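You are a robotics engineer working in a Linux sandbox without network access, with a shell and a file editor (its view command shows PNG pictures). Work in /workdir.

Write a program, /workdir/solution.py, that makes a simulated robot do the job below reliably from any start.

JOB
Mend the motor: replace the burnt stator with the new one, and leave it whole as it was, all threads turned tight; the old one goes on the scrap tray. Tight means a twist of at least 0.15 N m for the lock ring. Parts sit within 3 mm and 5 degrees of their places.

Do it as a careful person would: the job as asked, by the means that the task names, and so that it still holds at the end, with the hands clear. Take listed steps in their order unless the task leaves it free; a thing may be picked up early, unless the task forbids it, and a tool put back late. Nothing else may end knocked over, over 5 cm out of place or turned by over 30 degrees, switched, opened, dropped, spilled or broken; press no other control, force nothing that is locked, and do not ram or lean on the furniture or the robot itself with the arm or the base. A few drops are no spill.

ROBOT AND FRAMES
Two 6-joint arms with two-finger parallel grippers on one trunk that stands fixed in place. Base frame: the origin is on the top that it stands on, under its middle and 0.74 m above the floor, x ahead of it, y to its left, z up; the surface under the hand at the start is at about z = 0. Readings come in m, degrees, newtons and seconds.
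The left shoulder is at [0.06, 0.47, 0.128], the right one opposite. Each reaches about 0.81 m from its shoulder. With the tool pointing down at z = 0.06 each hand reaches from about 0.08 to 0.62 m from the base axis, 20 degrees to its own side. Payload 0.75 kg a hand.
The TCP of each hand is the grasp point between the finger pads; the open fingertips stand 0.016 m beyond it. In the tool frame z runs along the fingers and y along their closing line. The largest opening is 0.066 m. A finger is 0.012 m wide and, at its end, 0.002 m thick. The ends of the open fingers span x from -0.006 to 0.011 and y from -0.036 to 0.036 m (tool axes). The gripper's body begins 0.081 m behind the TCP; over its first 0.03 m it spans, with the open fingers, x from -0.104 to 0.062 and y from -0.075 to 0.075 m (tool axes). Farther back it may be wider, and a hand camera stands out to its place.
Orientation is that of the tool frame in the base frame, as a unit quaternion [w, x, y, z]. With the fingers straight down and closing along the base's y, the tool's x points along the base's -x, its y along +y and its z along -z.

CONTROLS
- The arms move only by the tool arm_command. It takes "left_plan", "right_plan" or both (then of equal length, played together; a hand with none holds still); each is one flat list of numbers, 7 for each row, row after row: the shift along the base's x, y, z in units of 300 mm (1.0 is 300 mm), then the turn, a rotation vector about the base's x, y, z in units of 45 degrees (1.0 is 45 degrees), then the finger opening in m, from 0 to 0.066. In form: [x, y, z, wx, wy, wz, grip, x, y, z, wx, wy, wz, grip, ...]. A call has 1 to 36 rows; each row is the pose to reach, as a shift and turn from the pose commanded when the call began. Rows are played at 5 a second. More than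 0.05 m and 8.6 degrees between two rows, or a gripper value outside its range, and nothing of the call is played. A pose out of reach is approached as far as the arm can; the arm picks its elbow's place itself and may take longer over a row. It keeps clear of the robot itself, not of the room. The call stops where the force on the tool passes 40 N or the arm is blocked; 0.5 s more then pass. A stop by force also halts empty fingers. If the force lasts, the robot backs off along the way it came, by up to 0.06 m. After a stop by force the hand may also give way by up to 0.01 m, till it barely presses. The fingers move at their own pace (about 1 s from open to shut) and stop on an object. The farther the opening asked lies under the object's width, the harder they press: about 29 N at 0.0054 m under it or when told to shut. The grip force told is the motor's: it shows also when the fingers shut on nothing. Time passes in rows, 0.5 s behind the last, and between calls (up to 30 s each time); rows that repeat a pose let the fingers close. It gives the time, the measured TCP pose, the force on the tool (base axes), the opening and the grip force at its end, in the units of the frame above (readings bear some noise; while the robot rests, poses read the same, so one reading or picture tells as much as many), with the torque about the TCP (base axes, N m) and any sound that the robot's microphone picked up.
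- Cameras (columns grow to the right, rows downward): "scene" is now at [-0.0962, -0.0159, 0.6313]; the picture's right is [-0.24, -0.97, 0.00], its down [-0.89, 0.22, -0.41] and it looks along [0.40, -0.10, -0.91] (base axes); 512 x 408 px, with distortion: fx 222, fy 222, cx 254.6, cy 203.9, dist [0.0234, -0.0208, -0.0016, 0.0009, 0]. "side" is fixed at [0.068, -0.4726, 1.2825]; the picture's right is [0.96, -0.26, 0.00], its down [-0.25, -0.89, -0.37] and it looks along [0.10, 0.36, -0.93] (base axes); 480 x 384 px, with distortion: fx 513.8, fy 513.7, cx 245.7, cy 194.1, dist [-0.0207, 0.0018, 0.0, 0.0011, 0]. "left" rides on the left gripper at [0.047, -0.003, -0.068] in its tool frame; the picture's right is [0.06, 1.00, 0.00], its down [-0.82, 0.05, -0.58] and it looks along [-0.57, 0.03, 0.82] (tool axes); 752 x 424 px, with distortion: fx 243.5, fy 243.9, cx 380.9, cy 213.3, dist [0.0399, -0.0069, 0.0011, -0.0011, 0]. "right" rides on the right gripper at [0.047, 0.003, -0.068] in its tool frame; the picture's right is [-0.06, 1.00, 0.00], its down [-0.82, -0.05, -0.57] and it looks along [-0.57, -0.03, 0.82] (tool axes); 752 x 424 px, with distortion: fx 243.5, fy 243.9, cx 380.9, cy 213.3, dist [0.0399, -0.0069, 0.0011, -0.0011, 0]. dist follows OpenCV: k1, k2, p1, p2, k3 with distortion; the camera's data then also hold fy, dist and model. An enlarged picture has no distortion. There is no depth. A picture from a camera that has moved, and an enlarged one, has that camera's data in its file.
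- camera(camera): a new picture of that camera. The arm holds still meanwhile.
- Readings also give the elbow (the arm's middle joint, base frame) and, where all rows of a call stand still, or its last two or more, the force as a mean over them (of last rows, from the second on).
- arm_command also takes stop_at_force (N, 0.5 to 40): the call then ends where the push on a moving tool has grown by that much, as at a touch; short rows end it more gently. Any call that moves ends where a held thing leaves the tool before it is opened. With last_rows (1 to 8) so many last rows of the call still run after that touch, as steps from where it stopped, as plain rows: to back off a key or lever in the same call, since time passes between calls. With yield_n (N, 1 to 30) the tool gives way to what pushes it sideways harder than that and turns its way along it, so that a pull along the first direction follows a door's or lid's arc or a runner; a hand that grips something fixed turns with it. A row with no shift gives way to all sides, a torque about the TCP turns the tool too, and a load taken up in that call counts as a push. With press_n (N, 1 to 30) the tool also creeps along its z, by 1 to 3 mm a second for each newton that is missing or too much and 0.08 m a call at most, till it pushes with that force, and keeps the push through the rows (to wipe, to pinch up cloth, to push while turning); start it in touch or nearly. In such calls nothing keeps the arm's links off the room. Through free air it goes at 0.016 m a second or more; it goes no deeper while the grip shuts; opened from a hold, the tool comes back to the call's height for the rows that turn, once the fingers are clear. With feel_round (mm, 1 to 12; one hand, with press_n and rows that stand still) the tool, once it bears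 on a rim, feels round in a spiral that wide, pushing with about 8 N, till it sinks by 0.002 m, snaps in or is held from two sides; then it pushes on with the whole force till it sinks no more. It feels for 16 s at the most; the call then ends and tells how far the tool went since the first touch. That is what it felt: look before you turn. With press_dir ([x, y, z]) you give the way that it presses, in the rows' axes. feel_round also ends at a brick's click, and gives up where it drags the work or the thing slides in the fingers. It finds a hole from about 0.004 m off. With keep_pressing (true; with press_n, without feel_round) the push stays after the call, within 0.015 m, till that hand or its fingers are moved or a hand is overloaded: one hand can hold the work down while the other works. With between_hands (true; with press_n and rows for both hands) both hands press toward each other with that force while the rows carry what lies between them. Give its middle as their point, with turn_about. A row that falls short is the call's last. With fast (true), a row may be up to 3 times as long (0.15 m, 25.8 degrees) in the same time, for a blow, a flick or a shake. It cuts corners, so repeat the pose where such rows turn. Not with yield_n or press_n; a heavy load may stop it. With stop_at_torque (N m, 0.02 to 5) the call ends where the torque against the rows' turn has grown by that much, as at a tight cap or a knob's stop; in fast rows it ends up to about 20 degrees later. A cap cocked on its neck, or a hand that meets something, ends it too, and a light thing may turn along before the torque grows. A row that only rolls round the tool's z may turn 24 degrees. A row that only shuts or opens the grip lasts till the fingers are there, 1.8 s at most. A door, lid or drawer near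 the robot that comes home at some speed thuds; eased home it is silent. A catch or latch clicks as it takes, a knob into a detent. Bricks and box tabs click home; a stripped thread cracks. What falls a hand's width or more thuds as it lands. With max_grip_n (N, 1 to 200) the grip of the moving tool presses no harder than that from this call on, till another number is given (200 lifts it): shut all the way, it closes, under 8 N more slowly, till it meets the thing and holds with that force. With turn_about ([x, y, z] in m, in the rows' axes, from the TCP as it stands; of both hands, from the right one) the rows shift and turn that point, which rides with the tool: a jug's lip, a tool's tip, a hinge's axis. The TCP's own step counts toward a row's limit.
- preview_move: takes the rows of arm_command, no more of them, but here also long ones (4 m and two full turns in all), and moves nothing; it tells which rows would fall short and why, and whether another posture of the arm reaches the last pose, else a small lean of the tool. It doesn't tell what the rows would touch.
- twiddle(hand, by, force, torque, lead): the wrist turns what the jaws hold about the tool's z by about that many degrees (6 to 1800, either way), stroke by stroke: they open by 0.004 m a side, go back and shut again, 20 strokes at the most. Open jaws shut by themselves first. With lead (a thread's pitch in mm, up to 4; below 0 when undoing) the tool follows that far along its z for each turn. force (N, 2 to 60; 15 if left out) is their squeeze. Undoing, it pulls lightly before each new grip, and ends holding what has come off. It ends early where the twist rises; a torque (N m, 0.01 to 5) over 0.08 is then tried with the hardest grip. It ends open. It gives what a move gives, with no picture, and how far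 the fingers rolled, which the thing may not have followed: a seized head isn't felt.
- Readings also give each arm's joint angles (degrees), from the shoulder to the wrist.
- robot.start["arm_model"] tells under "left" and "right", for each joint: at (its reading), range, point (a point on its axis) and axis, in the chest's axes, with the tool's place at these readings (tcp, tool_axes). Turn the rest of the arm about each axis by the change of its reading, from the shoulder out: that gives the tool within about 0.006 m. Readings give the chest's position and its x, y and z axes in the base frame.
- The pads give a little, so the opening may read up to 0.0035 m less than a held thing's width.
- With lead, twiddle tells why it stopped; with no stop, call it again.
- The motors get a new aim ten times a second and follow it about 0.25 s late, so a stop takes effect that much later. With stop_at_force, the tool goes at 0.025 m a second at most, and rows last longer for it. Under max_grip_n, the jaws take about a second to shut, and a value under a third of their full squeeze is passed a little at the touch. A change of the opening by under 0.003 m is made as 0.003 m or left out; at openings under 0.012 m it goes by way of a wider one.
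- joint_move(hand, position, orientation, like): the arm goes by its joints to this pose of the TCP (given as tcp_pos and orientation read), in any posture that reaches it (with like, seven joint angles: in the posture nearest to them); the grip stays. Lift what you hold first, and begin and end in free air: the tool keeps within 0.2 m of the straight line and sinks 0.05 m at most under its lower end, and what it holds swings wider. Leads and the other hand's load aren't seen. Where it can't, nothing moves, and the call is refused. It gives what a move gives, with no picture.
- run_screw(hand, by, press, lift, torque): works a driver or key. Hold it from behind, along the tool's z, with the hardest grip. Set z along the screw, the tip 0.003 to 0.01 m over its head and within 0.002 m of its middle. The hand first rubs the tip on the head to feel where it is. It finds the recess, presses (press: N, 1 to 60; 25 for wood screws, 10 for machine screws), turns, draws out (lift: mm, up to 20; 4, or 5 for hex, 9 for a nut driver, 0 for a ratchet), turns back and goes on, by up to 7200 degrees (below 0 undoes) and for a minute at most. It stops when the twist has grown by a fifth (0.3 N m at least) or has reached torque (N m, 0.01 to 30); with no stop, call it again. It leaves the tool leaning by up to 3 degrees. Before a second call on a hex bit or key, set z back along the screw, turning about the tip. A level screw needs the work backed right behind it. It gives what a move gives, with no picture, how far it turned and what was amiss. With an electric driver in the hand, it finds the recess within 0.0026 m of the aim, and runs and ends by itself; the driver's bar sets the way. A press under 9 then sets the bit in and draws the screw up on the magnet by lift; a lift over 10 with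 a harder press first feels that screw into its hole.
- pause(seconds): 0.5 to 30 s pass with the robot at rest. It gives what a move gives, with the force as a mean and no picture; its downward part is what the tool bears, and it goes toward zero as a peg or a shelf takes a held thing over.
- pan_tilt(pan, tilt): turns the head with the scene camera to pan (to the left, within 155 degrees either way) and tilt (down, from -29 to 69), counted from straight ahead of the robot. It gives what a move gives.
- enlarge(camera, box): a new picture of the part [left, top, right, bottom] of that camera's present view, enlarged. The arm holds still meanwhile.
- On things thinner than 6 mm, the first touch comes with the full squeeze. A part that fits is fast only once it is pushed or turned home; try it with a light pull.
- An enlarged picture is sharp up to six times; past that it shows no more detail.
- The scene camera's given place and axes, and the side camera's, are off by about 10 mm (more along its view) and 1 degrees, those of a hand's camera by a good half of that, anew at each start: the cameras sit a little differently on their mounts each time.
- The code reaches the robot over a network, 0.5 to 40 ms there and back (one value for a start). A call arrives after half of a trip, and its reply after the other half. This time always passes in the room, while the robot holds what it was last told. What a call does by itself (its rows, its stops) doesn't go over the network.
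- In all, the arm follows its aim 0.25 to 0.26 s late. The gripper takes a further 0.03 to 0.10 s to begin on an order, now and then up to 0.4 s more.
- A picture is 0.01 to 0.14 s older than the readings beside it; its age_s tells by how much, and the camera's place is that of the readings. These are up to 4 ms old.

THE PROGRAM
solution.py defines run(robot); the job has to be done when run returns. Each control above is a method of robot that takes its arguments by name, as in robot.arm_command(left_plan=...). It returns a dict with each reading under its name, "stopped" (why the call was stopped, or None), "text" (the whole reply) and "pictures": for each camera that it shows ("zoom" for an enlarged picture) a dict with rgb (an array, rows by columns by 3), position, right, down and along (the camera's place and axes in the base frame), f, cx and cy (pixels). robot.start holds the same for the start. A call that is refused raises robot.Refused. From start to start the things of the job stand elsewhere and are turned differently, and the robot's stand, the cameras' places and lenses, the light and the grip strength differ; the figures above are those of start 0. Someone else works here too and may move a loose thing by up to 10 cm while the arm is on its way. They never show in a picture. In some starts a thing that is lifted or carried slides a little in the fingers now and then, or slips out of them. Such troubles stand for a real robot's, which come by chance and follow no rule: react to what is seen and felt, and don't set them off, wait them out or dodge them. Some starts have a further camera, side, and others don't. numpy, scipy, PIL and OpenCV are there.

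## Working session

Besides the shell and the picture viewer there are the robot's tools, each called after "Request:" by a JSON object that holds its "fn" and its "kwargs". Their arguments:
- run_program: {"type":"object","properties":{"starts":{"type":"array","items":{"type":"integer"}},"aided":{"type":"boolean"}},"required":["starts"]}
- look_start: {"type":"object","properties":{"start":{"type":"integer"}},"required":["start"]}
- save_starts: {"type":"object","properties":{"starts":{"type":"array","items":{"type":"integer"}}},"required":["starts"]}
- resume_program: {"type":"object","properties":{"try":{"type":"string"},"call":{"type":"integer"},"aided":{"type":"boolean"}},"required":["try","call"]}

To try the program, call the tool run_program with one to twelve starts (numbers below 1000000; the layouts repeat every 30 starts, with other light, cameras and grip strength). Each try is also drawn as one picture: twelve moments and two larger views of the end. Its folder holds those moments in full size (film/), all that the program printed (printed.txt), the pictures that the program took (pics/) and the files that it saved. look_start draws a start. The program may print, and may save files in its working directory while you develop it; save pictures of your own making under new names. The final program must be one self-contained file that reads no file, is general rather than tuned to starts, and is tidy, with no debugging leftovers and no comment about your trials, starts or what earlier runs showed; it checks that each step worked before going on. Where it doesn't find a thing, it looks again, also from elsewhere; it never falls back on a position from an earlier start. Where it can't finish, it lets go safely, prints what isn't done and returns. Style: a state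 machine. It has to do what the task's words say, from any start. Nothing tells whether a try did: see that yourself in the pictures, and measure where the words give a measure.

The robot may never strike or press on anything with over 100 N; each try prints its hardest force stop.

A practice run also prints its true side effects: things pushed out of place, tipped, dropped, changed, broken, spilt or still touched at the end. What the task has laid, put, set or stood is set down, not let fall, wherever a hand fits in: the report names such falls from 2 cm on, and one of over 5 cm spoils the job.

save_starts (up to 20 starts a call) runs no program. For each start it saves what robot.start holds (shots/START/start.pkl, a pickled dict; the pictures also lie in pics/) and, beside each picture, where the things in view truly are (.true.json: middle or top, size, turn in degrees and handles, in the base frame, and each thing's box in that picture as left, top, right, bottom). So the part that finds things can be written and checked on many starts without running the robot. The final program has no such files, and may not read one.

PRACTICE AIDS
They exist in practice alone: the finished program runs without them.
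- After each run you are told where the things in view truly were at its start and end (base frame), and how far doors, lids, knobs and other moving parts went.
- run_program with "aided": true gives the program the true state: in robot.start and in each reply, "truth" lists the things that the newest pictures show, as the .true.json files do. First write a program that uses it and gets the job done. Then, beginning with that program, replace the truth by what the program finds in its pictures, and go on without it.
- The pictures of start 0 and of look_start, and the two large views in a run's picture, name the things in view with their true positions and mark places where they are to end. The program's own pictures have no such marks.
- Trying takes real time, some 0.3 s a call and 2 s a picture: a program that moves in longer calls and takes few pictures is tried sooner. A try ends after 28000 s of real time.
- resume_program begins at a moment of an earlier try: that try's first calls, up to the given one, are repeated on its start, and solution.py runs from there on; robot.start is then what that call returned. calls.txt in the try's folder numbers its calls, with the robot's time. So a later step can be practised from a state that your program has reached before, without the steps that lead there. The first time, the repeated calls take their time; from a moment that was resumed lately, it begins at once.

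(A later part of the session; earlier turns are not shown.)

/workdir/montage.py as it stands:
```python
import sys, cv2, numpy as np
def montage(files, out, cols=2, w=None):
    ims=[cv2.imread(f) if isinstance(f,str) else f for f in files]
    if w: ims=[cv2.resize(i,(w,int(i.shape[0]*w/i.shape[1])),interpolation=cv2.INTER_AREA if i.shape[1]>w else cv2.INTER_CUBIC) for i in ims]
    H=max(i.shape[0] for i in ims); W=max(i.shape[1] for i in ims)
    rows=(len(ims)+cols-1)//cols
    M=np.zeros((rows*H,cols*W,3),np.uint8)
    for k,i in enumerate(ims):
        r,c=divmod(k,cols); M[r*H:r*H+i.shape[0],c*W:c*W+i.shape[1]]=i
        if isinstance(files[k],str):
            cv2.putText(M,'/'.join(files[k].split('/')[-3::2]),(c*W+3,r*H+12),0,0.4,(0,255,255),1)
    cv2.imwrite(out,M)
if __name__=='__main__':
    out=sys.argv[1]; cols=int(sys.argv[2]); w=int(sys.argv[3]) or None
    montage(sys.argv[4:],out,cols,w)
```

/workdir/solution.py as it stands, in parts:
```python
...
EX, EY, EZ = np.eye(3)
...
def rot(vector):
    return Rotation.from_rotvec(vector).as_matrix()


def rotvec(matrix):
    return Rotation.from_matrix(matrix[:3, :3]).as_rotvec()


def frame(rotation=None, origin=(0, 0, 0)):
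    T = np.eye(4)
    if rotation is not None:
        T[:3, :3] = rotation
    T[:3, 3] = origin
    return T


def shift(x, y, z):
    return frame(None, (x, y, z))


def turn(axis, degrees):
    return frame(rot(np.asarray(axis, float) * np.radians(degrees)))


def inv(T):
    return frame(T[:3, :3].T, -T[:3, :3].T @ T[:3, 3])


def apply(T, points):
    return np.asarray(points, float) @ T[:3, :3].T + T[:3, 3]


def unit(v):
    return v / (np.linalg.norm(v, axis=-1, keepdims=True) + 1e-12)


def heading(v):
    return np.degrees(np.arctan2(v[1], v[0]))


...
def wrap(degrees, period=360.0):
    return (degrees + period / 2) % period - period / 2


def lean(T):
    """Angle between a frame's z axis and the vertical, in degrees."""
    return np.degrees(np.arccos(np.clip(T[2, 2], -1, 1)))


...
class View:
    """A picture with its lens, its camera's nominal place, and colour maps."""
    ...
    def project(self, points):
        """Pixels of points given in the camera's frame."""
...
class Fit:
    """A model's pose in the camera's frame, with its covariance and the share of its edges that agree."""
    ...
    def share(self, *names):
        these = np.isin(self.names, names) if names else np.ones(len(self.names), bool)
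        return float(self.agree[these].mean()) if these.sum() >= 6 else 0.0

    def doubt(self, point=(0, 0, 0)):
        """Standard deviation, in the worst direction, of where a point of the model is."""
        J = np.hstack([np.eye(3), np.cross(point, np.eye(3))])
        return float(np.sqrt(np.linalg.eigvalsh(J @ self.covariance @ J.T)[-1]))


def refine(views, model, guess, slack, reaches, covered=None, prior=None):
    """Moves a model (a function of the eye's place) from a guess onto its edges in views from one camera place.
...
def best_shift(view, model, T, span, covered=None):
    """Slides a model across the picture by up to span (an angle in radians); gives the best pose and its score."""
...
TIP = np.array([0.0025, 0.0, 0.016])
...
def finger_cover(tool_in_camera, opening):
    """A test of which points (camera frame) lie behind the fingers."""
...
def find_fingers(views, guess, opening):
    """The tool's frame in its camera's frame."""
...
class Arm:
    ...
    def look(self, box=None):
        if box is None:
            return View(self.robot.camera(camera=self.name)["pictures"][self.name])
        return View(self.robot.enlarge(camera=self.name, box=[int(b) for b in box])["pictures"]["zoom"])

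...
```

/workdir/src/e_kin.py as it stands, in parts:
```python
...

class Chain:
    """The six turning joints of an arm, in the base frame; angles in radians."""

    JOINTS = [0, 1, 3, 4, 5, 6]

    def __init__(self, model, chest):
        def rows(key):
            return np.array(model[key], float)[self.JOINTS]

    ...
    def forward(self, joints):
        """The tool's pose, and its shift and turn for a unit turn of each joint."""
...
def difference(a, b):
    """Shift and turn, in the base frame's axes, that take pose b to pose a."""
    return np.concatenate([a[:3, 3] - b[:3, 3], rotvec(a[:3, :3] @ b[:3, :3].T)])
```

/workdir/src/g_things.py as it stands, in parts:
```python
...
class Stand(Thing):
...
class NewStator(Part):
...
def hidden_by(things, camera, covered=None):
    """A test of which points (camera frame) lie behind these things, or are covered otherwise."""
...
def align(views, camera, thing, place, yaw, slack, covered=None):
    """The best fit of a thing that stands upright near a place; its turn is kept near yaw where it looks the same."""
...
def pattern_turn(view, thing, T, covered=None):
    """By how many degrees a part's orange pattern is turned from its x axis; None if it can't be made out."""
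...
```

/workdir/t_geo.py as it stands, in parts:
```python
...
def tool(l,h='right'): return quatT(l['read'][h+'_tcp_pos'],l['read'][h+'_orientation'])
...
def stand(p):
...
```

View /workdir/v/a.png

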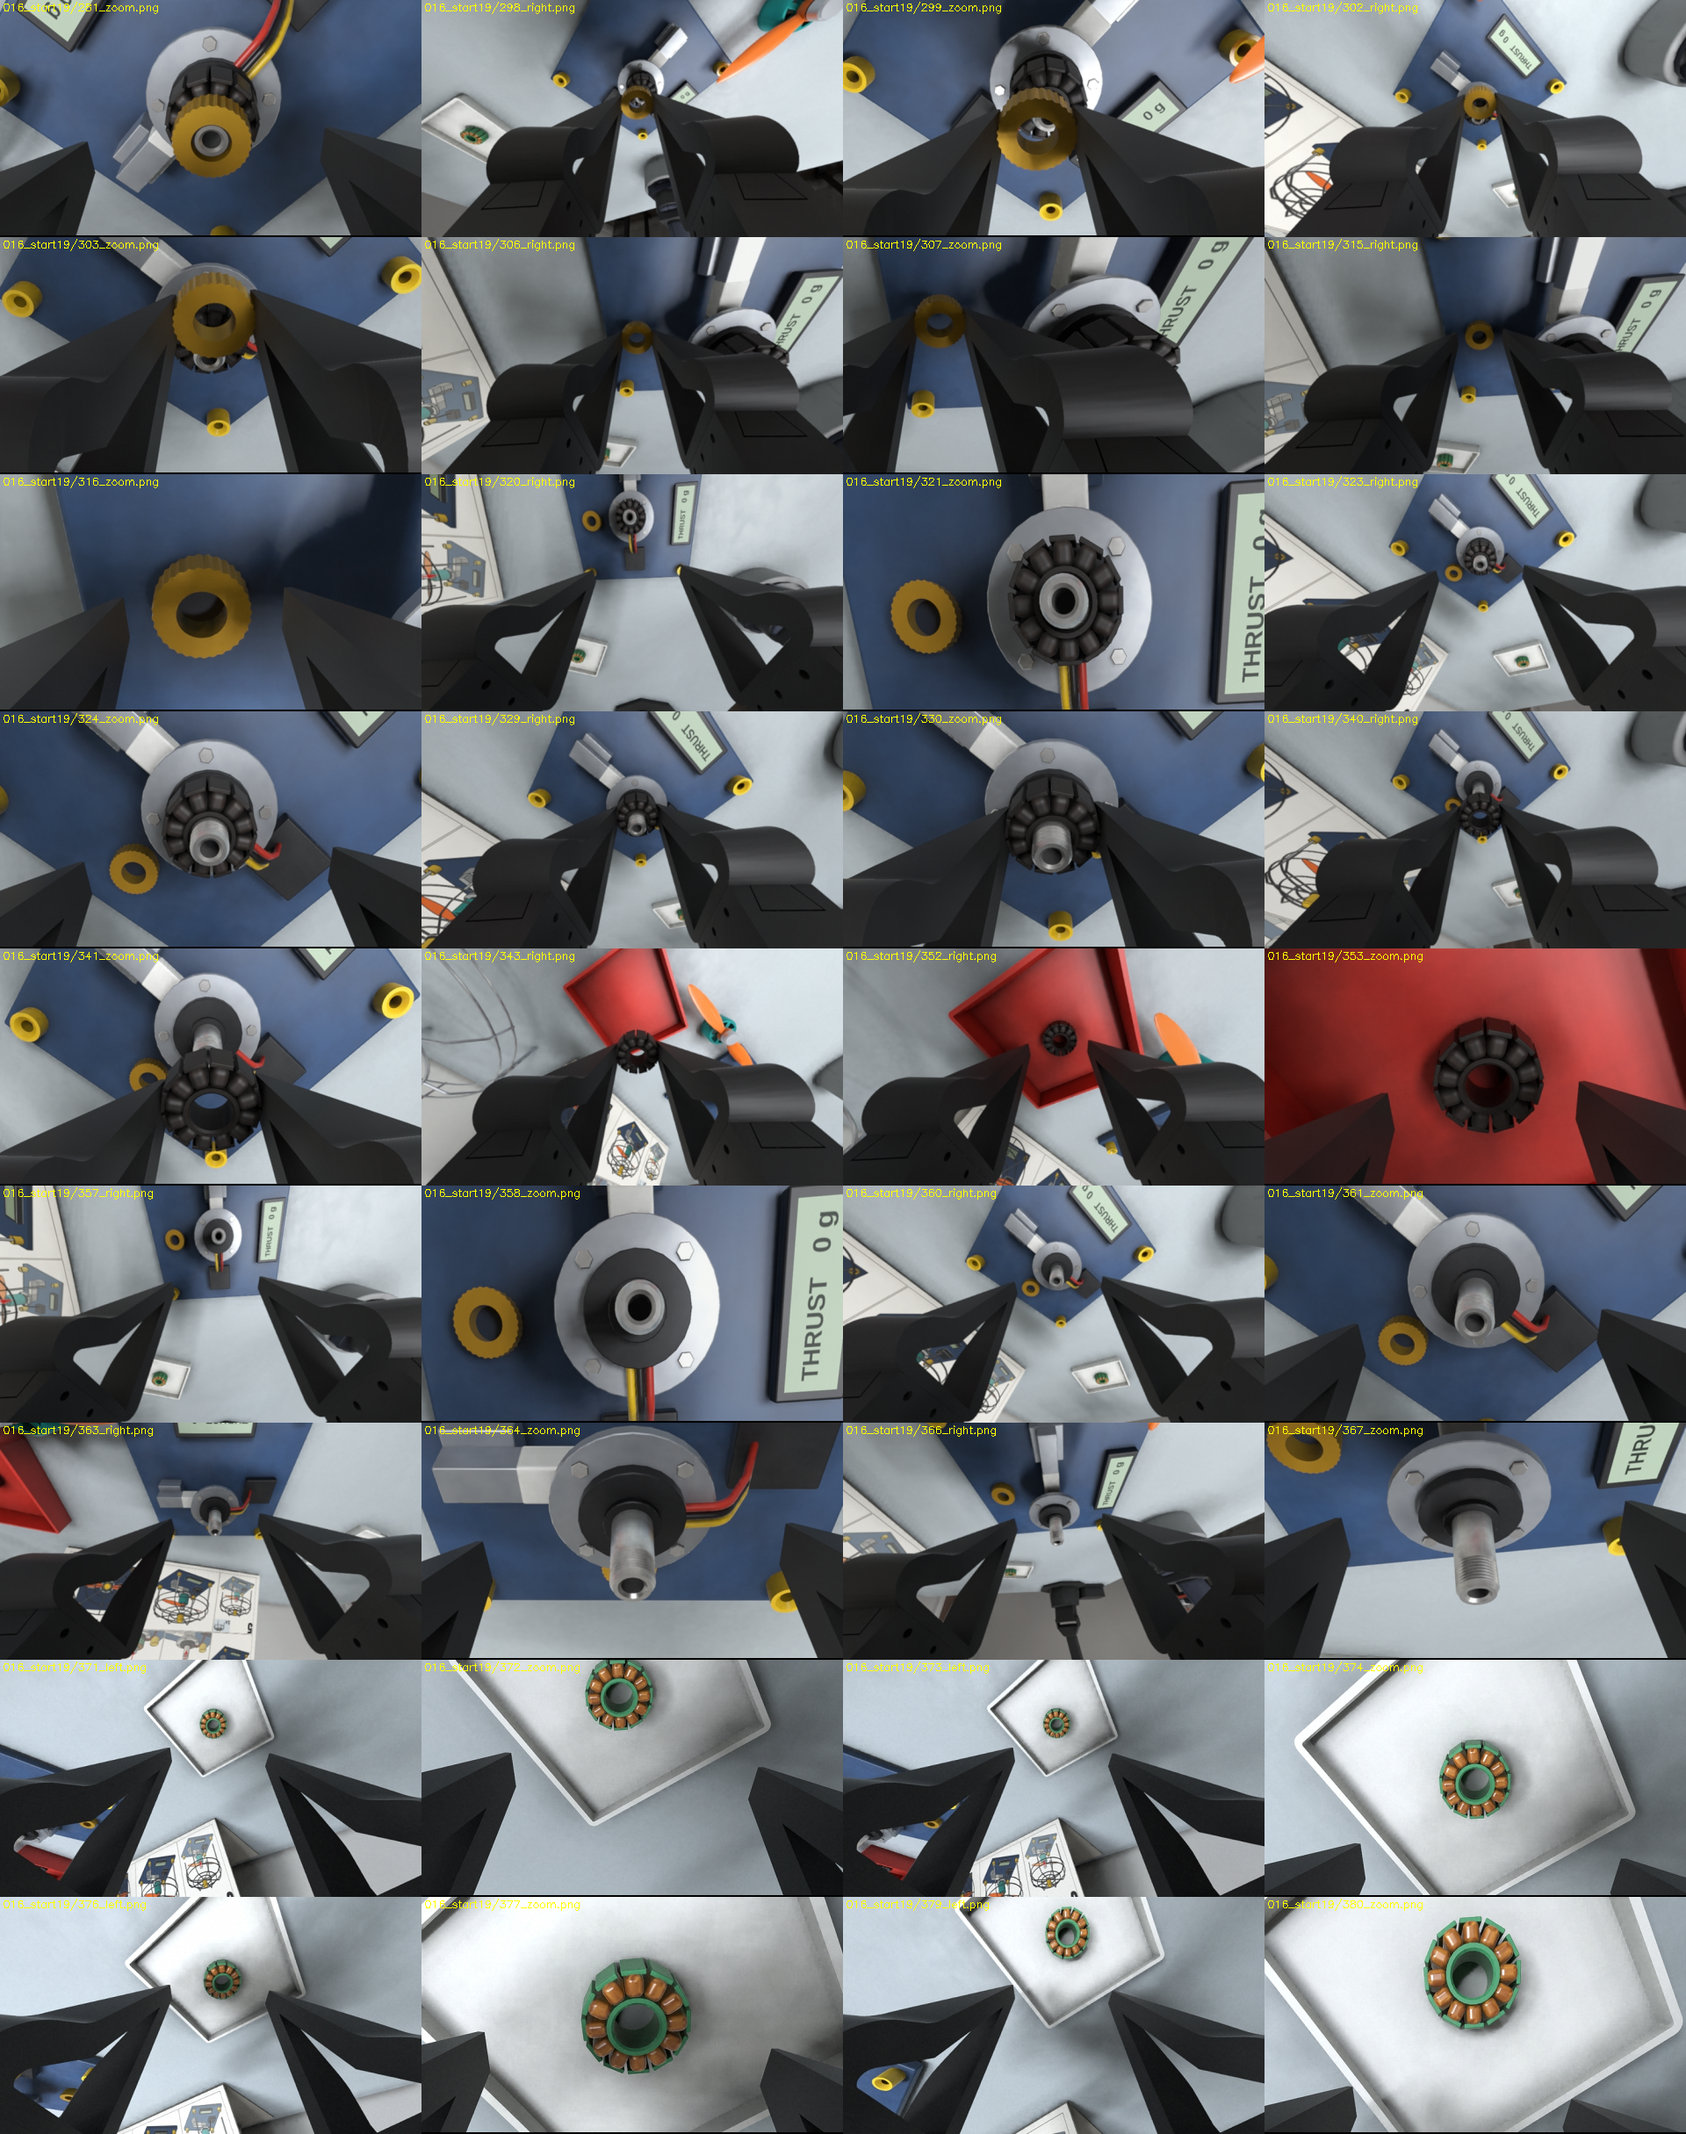

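```bash
cd /workdir; mkdir -p old/v2; cp src/* devhelp.py old/v2/
python3 - <<'EOF'
import pickle,numpy as np
s=pickle.load(open('shots/19/start.pkl','rb'))
print({k:(v if k not in('pictures','arm_model','text') else '..') for k,v in s.items()})
print(s['arm_model']['right'])
for i in range(20):
    s=pickle.load(open(f'shots/{i}/start.pkl','rb')); print(i,s['chest position'],s['head pan, tilt'],s['pictures']['scene']['position'],s['pictures']['scene']['f'],s['left_tcp_pos'],s['right_tcp_pos'],list(s['pictures']))
EOF
head -c 1500 runs/016_start19/calls.txt; ls runs/016_start19
```

```text
{'stopped': None, 'text': '..', 'time': 0.0, 'left_tcp_pos': [0.3464, 0.0685, 0.2468], 'left_orientation': [-0.007, 0.004, 1.0, 0.009], 'left_ft_force': [-1.0, -0.1, 0.3], 'left_torque': [0.01, 0.06, 0.03], 'left_grip_width': 0.0661, 'left_grip_force': 0.0, 'left_joint angles': [54.5, 33.5, 0.0, 36.8, 0.0, 111.0, 54.1], 'left_elbow': [0.1851, 0.2951, 0.3451], 'right_tcp_pos': [0.2861, -0.2087, 0.3013], 'right_orientation': [-0.006, -0.003, 1.0, -0.006], 'right_ft_force': [1.0, 0.3, 0.6], 'right_torque': [-0.04, 0.0, -0.02], 'right_grip_width': 0.0661, 'right_grip_force': 0.1, 'right_joint angles': [49.1, -0.3, 0.0, 76.3, 0.1, 105.0, 48.8], 'right_elbow': [0.0981, -0.426, 0.428], 'chest position': [0.0001, 0.0001, 0.1282], 'chest axes': [[1.0, 0.0004, 0.0], [-0.0004, 1.0, 0.0], [0.0, 0.0, 1.0]], 'head pan, tilt': [-6.7, 62.3], 'pictures': '..', 'arm_model': '..'}
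{'at': [49.06, -0.34, 0.0, 76.32, 0.14, 105.05, 48.81], 'range': [[-175.0, 175.0], [-104.0, 70.0], [0.0, 0.0], [2.0, 178.0], [-175.0, 175.0], [-105.0, 126.0], [-175.0, 175.0]], 'point': [[0.06, -0.47, -0.048], [0.06, -0.47, 0.0], [0.06, -0.47, 0.0], [0.0978, -0.4264, 0.3004], [0.225, -0.2798, 0.3488], [0.2886, -0.2065, 0.3731], [0.2872, -0.2078, 0.2684]], 'axis': [[0.0, 0.0, 1.0], [-0.7554, 0.6553, 0.0], [0.0, 0.0, 0.0], [-0.7554, 0.6553, 0.0], [0.6357, 0.7329, 0.2423], [-0.7558, 0.6548, 0.0024], [-0.0135, -0.0119, -0.9998]], 'slides': [False, False, False, False, False, False, False], 'tcp': [0.2859, -0.2089, 0.1734], 'tool_axes': [[-0.9999, -0.0041, 0.0128], [-0.0042, 0.9999, -0.0118], [-0.0127, -0.0119, -0.9998]]}
0 [-0.0, 0.0, 0.128] [-13.9, 65.9] [-0.0962 -0.0159  0.6313] 222.0 [0.3145, 0.1613, 0.248] [0.3318, -0.119, 0.2478] ['scene', 'right', 'left', 'side']
1 [0.0002, 0.0002, 0.1281] [-14.1, 58.8] [-0.0864 -0.0185  0.6401] 258.6 [0.2742, 0.0927, 0.2805] [0.316, -0.1567, 0.2485] ['scene', 'right', 'left', 'side']
2 [-0.0001, -0.0, 0.1281] [-2.3, 59.5] [-0.0852 -0.003   0.6391] 267.4 [0.3025, 0.1848, 0.2722] [0.3355, -0.1056, 0.2469] ['scene', 'right', 'left', 'side']
3 [-0.0001, 0.0001, 0.1279] [-8.5, 64.8] [-0.0933 -0.01    0.6326] 222.7 [0.3047, 0.1798, 0.2937] [0.3288, -0.1277, 0.2769] ['scene', 'right', 'left', 'side']
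4 [-0.0001, -0.0001, 0.128] [-8.4, 64.4] [-0.0927 -0.0099  0.633 ] 260.6 [0.3378, 0.1028, 0.2473] [0.3117, -0.1653, 0.2489] ['scene', 'right', 'left', 'side']
5 [-0.0, -0.0, 0.128] [-10.0, 58.0] [-0.0842 -0.0134  0.6412] 261.2 [0.3486, 0.0538, 0.2468] [0.3879, -0.3391, 0.2489] ['scene', 'right', 'left', 'side']
6 [-0.0001, -0.0, 0.1281] [-11.7, 63.5] [-0.0922 -0.0141  0.634 ] 217.4 [0.3001, 0.4694, 0.3129] [0.3071, -0.2847, 0.3185] ['scene', 'right', 'left', 'side']
7 [-0.0001, 0.0002, 0.128] [-2.2, 62.8] [-0.0898 -0.0027  0.6349] 240.9 [0.3053, 0.1799, 0.2999] [0.3425, -0.0799, 0.2466] ['scene', 'right', 'left', 'side']
8 [0.0002, -0.0001, 0.128] [1.2, 57.6] [-0.0826  0.0017  0.6416] 227.7 [0.3435, 0.082, 0.2467] [0.3067, -0.1742, 0.2485] ['scene', 'right', 'left', 'side']
9 [0.0001, -0.0, 0.1279] [-9.9, 68.8] [-0.0995 -0.0105  0.6281] 230.6 [0.3462, 0.0704, 0.247] [0.3484, -0.2309, 0.249] ['scene', 'right', 'left', 'side']
10 [-0.0, 0.0001, 0.128] [11.0, 58.4] [-0.085   0.0146  0.6406] 255.2 [0.3057, 0.1787, 0.2749] [0.2805, -0.0647, 0.2882] ['scene', 'right', 'left', 'side']
11 [0.0002, -0.0001, 0.128] [-6.6, 57.2] [-0.0826 -0.009   0.6423] 240.3 [0.3228, 0.1451, 0.2708] [0.329, -0.1268, 0.2481] ['scene', 'right', 'left', 'side']
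12 [-0.0001, -0.0001, 0.1281] [5.5, 62.4] [-0.0894  0.0068  0.6355] 234.7 [0.2805, 0.2165, 0.3015] [0.2853, -0.0367, 0.2463] ['scene', 'right', 'left', 'side']
13 [0.0001, -0.0001, 0.1278] [-5.9, 57.9] [-0.0834 -0.0078  0.6412] 267.7 [0.2858, 0.0421, 0.2727] [0.3365, -0.2487, 0.2783] ['scene', 'right', 'left', 'side']
14 [-0.0, -0.0001, 0.128] [4.0, 58.4] [-0.0839  0.0053  0.6406] 220.9 [0.3337, 0.2527, 0.2836] [0.3398, -0.0906, 0.2472] ['scene', 'right', 'left', 'side']
15 [0.0, -0.0001, 0.128] [-10.6, 58.0] [-0.0845 -0.0142  0.6411] 271.9 [0.2853, 0.0387, 0.2468] [0.2873, -0.2064, 0.2805] ['scene', 'right', 'left', 'side']
16 [-0.0001, -0.0, 0.128] [-6.8, 62.6] [-0.09   -0.0083  0.6351] 267.8 [0.3036, 0.1811, 0.2487] [0.3385, -0.0966, 0.2476] ['scene', 'right', 'left', 'side']
17 [-0.0, -0.0, 0.128] [-10.2, 53.4] [-0.0786 -0.0146  0.6476] 259.7 [0.3446, 0.0751, 0.2466] [0.3178, -0.1523, 0.2485] ['scene', 'right', 'left', 'side']
18 [0.0001, -0.0, 0.1281] [0.8, 58.6] [-0.084   0.0011  0.6403] 267.1 [0.2898, 0.2039, 0.2751] [0.3501, -0.0466, 0.238] ['scene', 'right', 'left', 'side']
19 [0.0001, 0.0001, 0.1282] [-6.7, 62.3] [-0.0895 -0.0084  0.6356] 244.7 [0.3464, 0.0685, 0.2468] [0.2861, -0.2087, 0.3013] ['scene', 'right', 'left', 'side']
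1 2.4 s arm_command
2 4.7 s arm_command
3 4.7 s camera
4 4.7 s enlarge
5 4.9 s camera
6 6.5 s arm_command
7 7.4 s arm_command
8 8.1 s arm_command
9 8.8 s arm_command
10 9.5 s arm_command
11 10.3 s arm_command
12 11.0 s arm_command
13 11.0 s camera
14 12.4 s arm_command
15 13.1 s arm_command
16 13.1 s camera
17 13.2 s enlarge
18 14.8 s arm_command
19 14.8 s camera
20 15.9 s arm_command
21 16.0 s camera
22 16.0 s enlarge
23 18.8 s arm_command
24 18.8 s camera
25 18.9 s enlarge
26 22.6 s arm_command
27 25.2 s arm_command
28 26.1 s arm_command
29 26.8 s arm_command
30 27.6 s arm_command
31 28.3 s arm_command
32 29.0 s arm_command
33 29.8 s arm_command
34 29.9 s camera
35 32.2 s arm_command
36 32.2 s camera
37 33.4 s arm_command
38 33.4 s camera
39 34.7 s arm_command
40 34.8 s camera
41 34.8 s camera
42 38.3 s arm_command
43 38.4 s camera
44 38.4 s enlarge
45 38.5 s camera
46 39.9 s arm_command
47 40.6 s arm_command
48 41.4 s arm_command
49 42.1 s arm_command
50 42.8 s arm_command
51 43.5 s arm_command
52 44.2 s arm_command
53 45.0 s arm_command
54 45.7 s arm_command
55 46.4 s arm_command
56 47.1 s arm_command
57 47.1 s camera
58 47.2 s enlarge
59 48.4 s arm_command
60 49.1 s arm_command
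61 49.8 s arm_command
62 50.5 s arm_command
63 51.3 s arm_command
64 51.3 s camera
65 51.3 s enlarge
66 52.9 s arm_command
67 52.9 s camera
68 53.0 s enlarge
69 53.7 s arm_command
70 54.6 s arm_command
71 55.4 s arm_command
72 56.1 s arm_command
73 56.8 s arm_command
74 57.5 s arm_command
75 58.5 calls.txt
film
film.png
pics
play.pkl
printed.txt
rec.pkl
solution.py
```

```bash
cd /workdir; cat > src/f_arm.py <<'EOF'


# ---------------------------------------------------------------- an arm with its hand and camera

OPEN = 0.066
DOWN = frame(np.diag([-1.0, 1.0, -1.0]))
DEAD_BAND = np.radians([0.45, 1.0, 0.85, 0.35, 0.25, 0.33])


class Trouble(Exception):
    """A step didn't work; the message tells what was seen or felt."""


def hand_pose(place, yaw, tilt=0.0):
    """Fingertips' middle at a place, the camera looking toward yaw, the fingers leaning that way by tilt."""
    return shift(*place) @ turn(EZ, yaw) @ turn(EY, -tilt) @ DOWN @ shift(*-TIP)


def yaw_of(tool):
    return heading(tool[:3, 1]) - 90


def raised(T, height):
    return shift(0, 0, height) @ T


class Arm:
    """Keeps an estimate of where the hand truly is, and moves it through the joints' friction."""

    def __init__(self, robot, name):
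        start = robot.start
        self.robot, self.name = robot, name
        self.chain = Chain(start["arm_model"][name], frame(np.array(start["chest axes"]).T, start["chest position"]))
        self.offsets, self.bias, self.anchored = np.zeros(6), np.eye(4), False
        self.read(start)
        self.aim, self.slack, self.grip = self.joints, np.zeros(6), OPEN
        self.tool_in_camera = inv(View(start["pictures"][name]).pose) @ self.chain.pose(self.joints)
        self.held, self.hold = None, np.eye(4)

    def call(self, control, **arguments):
        try:
            return self.read(getattr(self.robot, control)(**arguments))
        except self.robot.Refused as refusal:
            raise Trouble(f"{control} was refused: {refusal}") from refusal

    def read(self, reply):
        w, x, y, z = reply[self.name + "_orientation"]
        told = frame(Rotation.from_quat([x, y, z, w]).as_matrix(), reply[self.name + "_tcp_pos"])
        joints = np.radians(reply[self.name + "_joint angles"])[Chain.JOINTS]
        T, J = self.chain.forward(joints)
        weight = np.array([5, 5, 5, 0.5, 0.5, 0.5])
        self.joints = joints + np.linalg.lstsq(np.vstack([J * weight[:, None], np.eye(6)]),
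                                               np.r_[difference(told, T) * weight, np.zeros(6)], rcond=None)[0]
        self.opening = reply[self.name + "_grip_width"]
        self.force = np.array(reply[self.name + "_ft_force"])
        self.torque = np.array(reply[self.name + "_torque"])
        self.reply = reply
        return reply

    def pose(self, joints=None):
        return self.bias @ self.chain.pose((self.joints if joints is None else joints) + self.offsets)

    def tip(self):
        return apply(self.pose(), TIP)

    def camera(self):
        return self.pose() @ inv(self.tool_in_camera)

    def bearing(self, tool):
        return heading(apply(tool, WRIST) - self.chain.shoulder)

    def roll(self, tool):
        """The hand's yaw, counted from the way that the arm points."""
        return wrap(yaw_of(tool) - self.bearing(tool))

    def reach(self, tool):
        """How far (m) a pose is within the arm's reach; below zero if it is beyond."""
        wrist = apply(tool, WRIST) - self.chain.shoulder
        flat = np.hypot(*wrist[:2])
        return min(0.585 - np.linalg.norm(wrist), flat - 0.22, flat * np.radians(75 - abs(heading(wrist))),
                   0.002 * (168 - abs(self.roll(tool))))

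    def anchor(self, true_pose):
        """Takes a measured pose of the tool as the truth, and explains what it can by offsets of the joints."""
        spread = np.radians([1.0, 1.0, 1.0, 2.0, 2.0, 4.0])
        noise = np.r_[0.008, 0.008, 0.003, np.radians([0.2, 0.2, 1.0])]
        for _ in range(3):
            T, J = self.chain.forward(self.joints + self.offsets)
            A = np.vstack([J / noise[:, None], np.diag(1 / spread)])
            self.offsets = self.offsets + np.linalg.lstsq(
                A, np.r_[difference(true_pose, T) / noise, -self.offsets / spread], rcond=None)[0]
        self.bias, self.anchored = true_pose @ inv(self.chain.pose(self.joints + self.offsets)), True

    def solve(self, poses):
        """Joint angles for poses that follow one another."""
        way = [self.joints + self.offsets]
        for pose in poses:
            way.append(self.chain.solve(inv(self.bias) @ pose, way[-1])[0])
        return [joints - self.offsets for joints in way[1:]]

    def between(self, start, end, shares):
        """Poses on the way from one to another, with the wrist rolling the way round that its range allows."""
        yaws = [self.bearing(T) + self.roll(T) for T in (start, end)]
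        leans = [rotvec(turn(EZ, -yaw) @ T @ inv(DOWN)) for yaw, T in zip(yaws, (start, end))]
        return [shift(*((1 - s) * start[:3, 3] + s * end[:3, 3])) @ turn(EZ, (1 - s) * yaws[0] + s * yaws[1])
                @ frame(rot((1 - s) * leans[0] + s * leans[1])) @ DOWN for s in shares]

    def line(self, start, end, step=0.03):
        angle = abs(self.roll(end) - self.roll(start)) + abs(self.bearing(end) - self.bearing(start))
        angle = max(angle, np.degrees(np.linalg.norm(difference(end, start)[3:])))
        count = int(np.ceil(max(np.linalg.norm(end[:3, 3] - start[:3, 3]) / step, angle / 7, 1e-3)))
        return self.between(start, end, np.arange(1, count + 1) / count)

    def play(self, way, onward=False, **options):
        """Sends joint angles as rows, each led by what is left of the joint's dead band. Returns why it stopped.

        The rows start from where the joints are, or onward from where they were last sent, as in contact.
        """
        if not onward:
            self.slack = np.clip(self.slack + self.aim - self.joints, -0.5 * DEAD_BAND, 0.5 * DEAD_BAND)
            self.aim = self.joints
        origin, lead, rows = self.chain.pose(self.aim), np.zeros(6), []
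        for joints in way:
            step = joints - self.aim
            wanted = np.clip(step / np.radians(0.06), -1, 1) * 0.42 * DEAD_BAND
            taken = np.where((wanted - self.slack) * step > 0, wanted - self.slack, 0) * (abs(step) > np.radians(0.02))
            self.aim, self.slack, lead = joints, self.slack + taken, lead + taken
            move = difference(self.chain.pose(joints + lead), origin)
            rows += [*(move[:3] / 0.3), *(np.degrees(move[3:]) / 45), self.grip]
        reply = self.call("arm_command", **{self.name + "_plan": [float(x) for x in rows]}, **options)
        stop = reply["stopped"] or next((key for key in reply if "out of reach" in key), None)
        if stop:
            self.aim = self.joints
        return stop

    def follow(self, poses, onward=False, **options):
        """Goes through poses and comes to rest; any stop is trouble."""
        way = self.solve(poses)
        way += way[-1:]
        for rows in np.array_split(way, int(np.ceil(len(way) / 30))):
            stop = self.play(rows, onward, **options)
            if stop:
                raise Trouble(f"the {self.name} arm was stopped: {stop}")
            onward = True

    def move(self, target, step=0.03, **options):
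        self.follow(self.line(self.pose(), target, step), **options)

    def miss(self, target, point=TIP):
        now = self.pose()
        return np.r_[apply(target, point) - apply(now, point), difference(target, now)[3:]]

    def settle(self, target, point=TIP, within=0.0007, degrees=0.8, height=0.0012, tries=6):
        """Brings a point that rides with the tool to its target; the wrist trims what the big joints can't."""
        weight = 1 / np.r_[within, within, height, [np.radians(degrees)] * 3]
        for _ in range(tries):
            miss = self.miss(target, point) * weight
            if max(np.linalg.norm(part) for part in np.split(miss, [2, 3])) < 1:
                return True
            T, J = self.chain.forward(self.joints + self.offsets)
            J[:3] += np.cross(J[3:].T, T[:3, :3] @ point).T
            A, choices = J * weight[:, None], []
            for still in range(8):
                free = np.array([not still & 1, not still & 2, not still & 4, True, True, True])
                step = np.zeros(6)
                step[free] = np.linalg.solve(A[:, free].T @ A[:, free] + 2e3 * np.eye(free.sum()), A[:, free].T @ miss)
                choices.append((np.sum((A @ step - miss) ** 2) + 0.25 * free.sum(), step))
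            step = min(choices, key=lambda choice: choice[0])[1]
            size = max(np.linalg.norm(J[:3] @ step) / 0.025, np.linalg.norm(J[3:] @ step) / np.radians(5), 1)
            stop = self.play([self.joints + step / size] * 3)
            if stop:
                raise Trouble(f"the {self.name} arm was stopped: {stop}")
        return False

    def relax(self):
        """Takes back what the arm was sent beyond where it has got to, so that it stops pushing."""
        self.play([(self.aim + self.joints) / 2] + [self.joints] * 2, onward=True)

    def set_grip(self, opening, **options):
        self.grip = opening
        self.play([self.aim] * 2, onward=True, **options)

    def look(self, box=None):
        if box is None:
            return View(self.call("camera", camera=self.name)["pictures"][self.name])
        return View(self.call("enlarge", camera=self.name, box=[int(b) for b in box])["pictures"]["zoom"])

    def cover(self):
        return finger_cover(self.tool_in_camera, self.opening)


def box_round(view, points, margin=1.15):
    """The box of the picture's shape that holds these points (camera frame), for enlarging up to six times."""
    pixels, size = view.project(points), np.array([view.width, view.height], float)
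    low, high = pixels.min(0), pixels.max(0)
    extent = size * np.clip(((high - low) * margin / size).max(), 1 / 6, 1)
    corner = np.clip((low + high - extent) / 2, 0, size - extent)
    return np.round(np.r_[corner, corner + extent])
EOF
python3 - <<'EOF'
import re
s=open('/workdir/src/e_kin.py').read()
s=s.replace('''class Chain:''','''WRIST = np.array([0.0, 0.0, -0.2])


class Chain:''')
open('/workdir/src/e_kin.py','w').write(s)
EOF
cat > devhelp.py <<'EOF'


import pickle
np.set_printoptions(precision=4, suppress=True, linewidth=160)
LOG=[]
def rec(a,tag,views,**kw):
    LOG.append(dict(tag=tag,hand=a.name,views=[dict(rgb=v.rgb.astype(np.uint8),focal=v.focal,centre=v.centre,dist=v.dist,pose=v.pose) for v in views],tic=a.tool_in_camera,opening=a.opening,cam=a.camera(),joints=a.joints,**kw))
    pickle.dump(LOG,open('rec.pkl','wb'))
def extra(r): return [l for l in r['text'].split('\n') if not l.startswith(('time','left_','right_','chest','head')) and l.strip()]
def show(a,tag=''):
    T=a.pose(); lag=difference(a.pose(a.aim),T); s=''
    if a.held is not None:
        P=T@a.hold; s=f' part={(P[:3,3]*1000).round(1)} lean {lean(P):.1f}'
    print(f"{tag} t={a.reply['time']} tip={(a.tip()*1000).round(1)} yaw={yaw_of(T):.1f} lean={np.degrees(rotvec(turn(EZ,-yaw_of(T))@T@inv(DOWN)))[:2].round(1)}{s} lag={(lag[:3]*1000).round(1)},{np.degrees(lag[5]):.1f} F={a.force} T={a.torque} w={a.opening} gf={a.reply[a.name+'_grip_force']} {a.reply['stopped'] or ''}", *extra(a.reply))
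def calib(a):
    vs=[a.look(),a.look([240,90,540,259])]; f=find_fingers(vs,a.tool_in_camera,a.opening); print('fingers',f.share()); a.tool_in_camera=f.pose; rec(a,'fingers',vs)
def arms(robot):
    for n in ('left','right'):
        if n not in robot.start['pictures']: robot.start['pictures'][n]=robot.camera(camera=n)['pictures'][n]
    return Arm(robot,'left'),Arm(robot,'right')
def zbox(r,z0,z1): return [(x,y,z) for x in(-r,r) for y in(-r,r) for z in(z0,z1)]
def fix(a,stand,others=(),coarse=False,zoom=None,tag='fix',with_=None):
    S=stand.pose; v=a.look(); vs=[v]; g=inv(a.camera())@S; m=stand.model
    if a.held is not None: a.held.pose=a.pose()@a.hold
    cov=hidden_by(list(others)+([a.held] if a.held is not None else []),a.camera(),a.cover())
    if coarse:
        c=[]
        for roll in (-4,0,4):
            for k in (.92,1,1.08):
                g1=turn(unit(g[:3,3]),roll)@g; g1[:3,3]*=k
                c.append(best_shift(v,m,g1,.17,cov))
        f=max([refine(vs,m,x,[.03]*3+[5]*3,[40,25,15,8,5],cov,prior=g) for x,_ in sorted(c,key=lambda t:-t[1])[:3]],key=Fit.share)
    else: f=refine(vs,m,g,[.005]*3+[1.5]*3,[30,20,12,8,5],cov)
    if zoom is not None:
        vs.append(a.look(box_round(v,apply(f.pose,zoom)))); f=refine(vs,m,f.pose,[.005]*3+[1.5]*3,[8,5,4],cov,prior=f.pose if coarse else g)
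    true=S@inv(f.pose)@a.tool_in_camera; d=difference(true,a.pose())
    a.anchor(true); print(tag,'share %.2f doubt %.2f'%(f.share(),f.doubt((0,0,.09))*1000),'corr',(d[:3]*1000).round(1),np.degrees(d[3:]).round(2)); kw={}
    if a.held is not None:
        h=refine(vs,a.held.model,a.tool_in_camera@a.hold,[.002]*3+[2,2,2],[20,12,8,5,4],a.cover()); new=inv(a.tool_in_camera)@h.pose; d=difference(new,a.hold); a.hold=new
        print('   held share %.2f doubt %.2f'%(h.share(),h.doubt()*1000),(d[:3]*1000).round(1),np.degrees(d[3:]).round(1),'in tool',(new[:3,3]*1000).round(1)); kw['H']=h.pose
    rec(a,tag,vs,T=f.pose,**kw); return vs
def locate(a,part,others=(),vs=None,tag='locate'):
    cam=a.camera(); cov=hidden_by(others,cam,a.cover()); yaw=heading(part.pose[:3,0])
    if vs is None:
        v=a.look(); f=align([v],cam,part,part.pose[:3,3],yaw,[.01,.01,.005,1,1,5],cov) if not part.period else refine([v],part.model,best_shift(v,part.model,inv(cam)@part.pose,.1,cov)[0],[.01,.01,.005,1,1,5],[20,12,8,5],cov,prior=inv(cam)@part.pose)
        vs=[v,a.look(box_round(v,apply(f.pose,part.box())))]; g=f.pose
    else: g=inv(cam)@part.pose
    f=refine(vs,part.model,g,[.01,.01,.005,1,1,5],[12,8,5,4],cov,prior=inv(cam)@part.pose)
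    P=cam@f.pose; t=pattern_turn(vs[0],part,f.pose,cov) if part.pattern else None
    print(tag,part.name,'share %.2f doubt %.2f'%(f.share(),f.doubt()*1000),'at',(P[:3,3]*1000).round(1),'moved',((P[:3,3]-part.pose[:3,3])*1000).round(1),'lean %.1f yaw %.1f'%(lean(P),heading(P[:3,0])),'turn',t)
    part.pose=P@turn(EZ,t or 0); rec(a,tag,vs,H=f.pose)
def save(**kw):
    out={}
    for k,v in kw.items():
        out[k]={a:b for a,b in v.__dict__.items() if a not in('robot','chain','reply','held')}
    pickle.dump(out,open('state.pkl','wb'))
def load(path,**kw):
    d=pickle.load(open(path,'rb'))
    for k,v in kw.items():
        if k in d: v.__dict__.update(d[k])
EOF
cat > e.py <<'EOF'


def run(robot):
    c=np.array([.227,-.067,0]); stand=Stand(); stand.pose=S=shift(*c)@turn(EZ,-73)
    r=robot.camera(camera='left'); print(list(r)); print(r['text'][:1500])
    a,other=arms(robot)
    a.move(raised(a.pose(),.1)); calib(a)
    yaw,tilt=-73,20
    a.move(hand_pose(c+.125*EZ,yaw,tilt)); print('reach',a.reach(a.pose())); fix(a,stand,coarse=True); fix(a,stand,zoom=zbox(.025,.05,.09))
    part=NewStator(); part.pose=shift(.285,.229,.004)
    a.move(hand_pose(part.pose[:3,3]+.12*EZ,-40,tilt)); a.move(hand_pose(part.pose[:3,3]+.05*EZ,-40,tilt)); locate(a,part)
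    y=heading(part.pose[:3,0]); y=-40+wrap(y+40,30)
    def grasp(): return hand_pose(part.pose[:3,3]+part.grip[0]*EZ,y,tilt)
    a.move(raised(grasp(),.025)); locate(a,part); a.move(grasp(),.01); print(a.settle(grasp()),a.miss(grasp())[:3]*1000)
    a.set_grip(0); a.held,a.hold=part,inv(a.pose())@part.pose; show(a,'grip')
    a.move(raised(a.pose(),.11),.015); show(a,'up')
    a.hold=a.hold@turn(EZ,y-heading(part.pose[:3,0]))
    def at(z): return S@shift(0,0,z)@inv(a.hold)
    a.move(at(TUBE_TOP+.02)); fix(a,stand,zoom=zbox(.025,.05,.12))
    for gap in (.006,.002):
        a.move(at(TUBE_TOP+gap),.005); print(a.settle(at(TUBE_TOP+gap),a.hold[:3,3],.0005)); fix(a,stand,zoom=zbox(.025,.05,.105)); show(a,'hover')
    print(a.settle(at(TUBE_TOP+.002),a.hold[:3,3],.0005)); show(a,'hover')
    T=a.pose()
    for k in range(1,20):
        a.play(a.solve([raised(T,-.002*k)]),onward=k>1); show(a,f'down {k}')
        if a.force[2]>12: break
    fix(a,stand,zoom=zbox(.025,.05,.09)); a.relax(); show(a,'relaxed')
    save(left=a,stand=stand,spare=part)
EOF
cat > build.sh <<'EOF'
#!/bin/bash
cd /workdir; cat src/*.py "$@" > solution.py; python3 -m py_compile solution.py
EOF
chmod +x build.sh; ./build.sh devhelp.py e.py
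```

```text
(no output)
```

Request:
{"fn": "resume_program", "kwargs": {"try": "016_start19", "call": 340, "aided": true}}

```text
start 19: the program crashed; ended at 307 s after 5 calls; force stops 0; side effects: none; picture: runs/017_start19/film.png
truly, at the start (base frame, m): thrust stand middle [0.227, -0.067, 0.043], turned -73.0 degrees; new stator middle [0.285, 0.229, 0.012], turned -95.0 degrees; lock ring middle [0.227, -0.067, 0.08], turned -73.0 degrees; propeller rotor middle [0.227, -0.067, 0.087], turned -73.0 degrees; wire guard middle [0.227, -0.067, 0.085], turned -73.0 degrees; burnt stator middle [0.227, -0.067, 0.069], turned -73.0 degrees; scrap tray top [0.293, -0.324, 0.004], turned -94.0 degrees; motor leaflet middle [0.503, -0.083, 0.133], turned -96.0 degrees; spares tray middle [0.285, 0.229, 0.007], turned -95.0 degrees; scrap tray middle [0.293, -0.324, 0.014], turned -94.0 degrees
truly, at the end (base frame, m): thrust stand middle [0.227, -0.067, 0.043], turned -74.0 degrees; new stator middle [0.285, 0.229, 0.012], turned -95.0 degrees; lock ring middle [0.279, -0.052, 0.017], turned -30.0 degrees; propeller rotor middle [0.199, -0.227, 0.027], turned -74.0 degrees; wire guard middle [0.47, -0.455, 0.073], turned -135.0 degrees; burnt stator middle [0.292, -0.325, 0.012], turned -73.0 degrees; scrap tray top [0.292, -0.324, 0.004], turned -94.0 degrees; spares tray middle [0.285, 0.229, 0.007], turned -95.0 degrees; scrap tray middle [0.292, -0.324, 0.014], turned -94.0 degrees; motor leaflet middle [0.524, -0.093, 0.133], turned -90.0 degrees
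['stopped', 'text', 'taken', 'truth', 'pictures']
taken
Traceback (most recent call last):
  File "solution.py", line 955, in run
    a.move(raised(a.pose(),.1)); calib(a)
                                 ~~~~~^^^
  File "solution.py", line 904, in calib
    vs=[a.look(),a.look([240,90,540,259])]; f=find_fingers(vs,a.tool_in_camera,a.opening); print('fingers',f.share()); a.tool_in_camera=f.pose; rec(a,'fingers',vs)
        ~~~~~~^^
  File "solution.py", line 654, in look
    return View(self.call("camera", camera=self.name)["pictures"][self.name])
                ~~~~~~~~~^^^^^^^^^^^^^^^^^^^^^^^^^^^^
  File "solution.py", line 511, in call
    return self.read(getattr(self.robot, control)(**arguments))
           ~~~~~~~~~^^^^^^^^^^^^^^^^^^^^^^^^^^^^^^^^^^^^^^^^^^^
  File "solution.py", line 516, in read
    w, x, y, z = reply[self.name + "_orientation"]
                 ~~~~~^^^^^^^^^^^^^^^^^^^^^^^^^^^^
KeyError: 'left_orientation'
```

```bash
cd /workdir; python3 - <<'EOF'
s=open('/workdir/src/f_arm.py').read()
s=s.replace('''View(self.call("camera", camera=self.name)["pictures"][self.name])''','''View(self.robot.camera(camera=self.name)["pictures"][self.name])''')
s=s.replace('''View(self.call("enlarge", camera=self.name, box=[int(b) for b in box])["pictures"]["zoom"])''','''View(self.robot.enlarge(camera=self.name, box=[int(b) for b in box])["pictures"]["zoom"])''')
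open('/workdir/src/f_arm.py','w').write(s)
EOF
./build.sh devhelp.py e.py; ls runs/010_start19/film runs/016_start19/film; python3 montage.py v/a.png 4 480 $(ls runs/010_start19/film/* | head -12)  $(ls runs/012_start19/film/* | sed -n '1p;4p;8p;12p') $(ls runs/016_start19/film/* | sed -n '1p;4p;8p;12p')
```

```text
runs/010_start19/film:
00_0s.png
01_7s.png
02_12s.png
03_19s.png
04_25s.png
05_32s.png
06_32s.png
07_39s.png
08_45s.png
09_54s.png
10_59s.png
11_62s.png

runs/016_start19/film:
00_87s.png
01_98s.png
02_112s.png
03_129s.png
04_144s.png
05_163s.png
06_182s.png
07_204s.png
08_228s.png
09_256s.png
10_285s.png
11_306s.png
```

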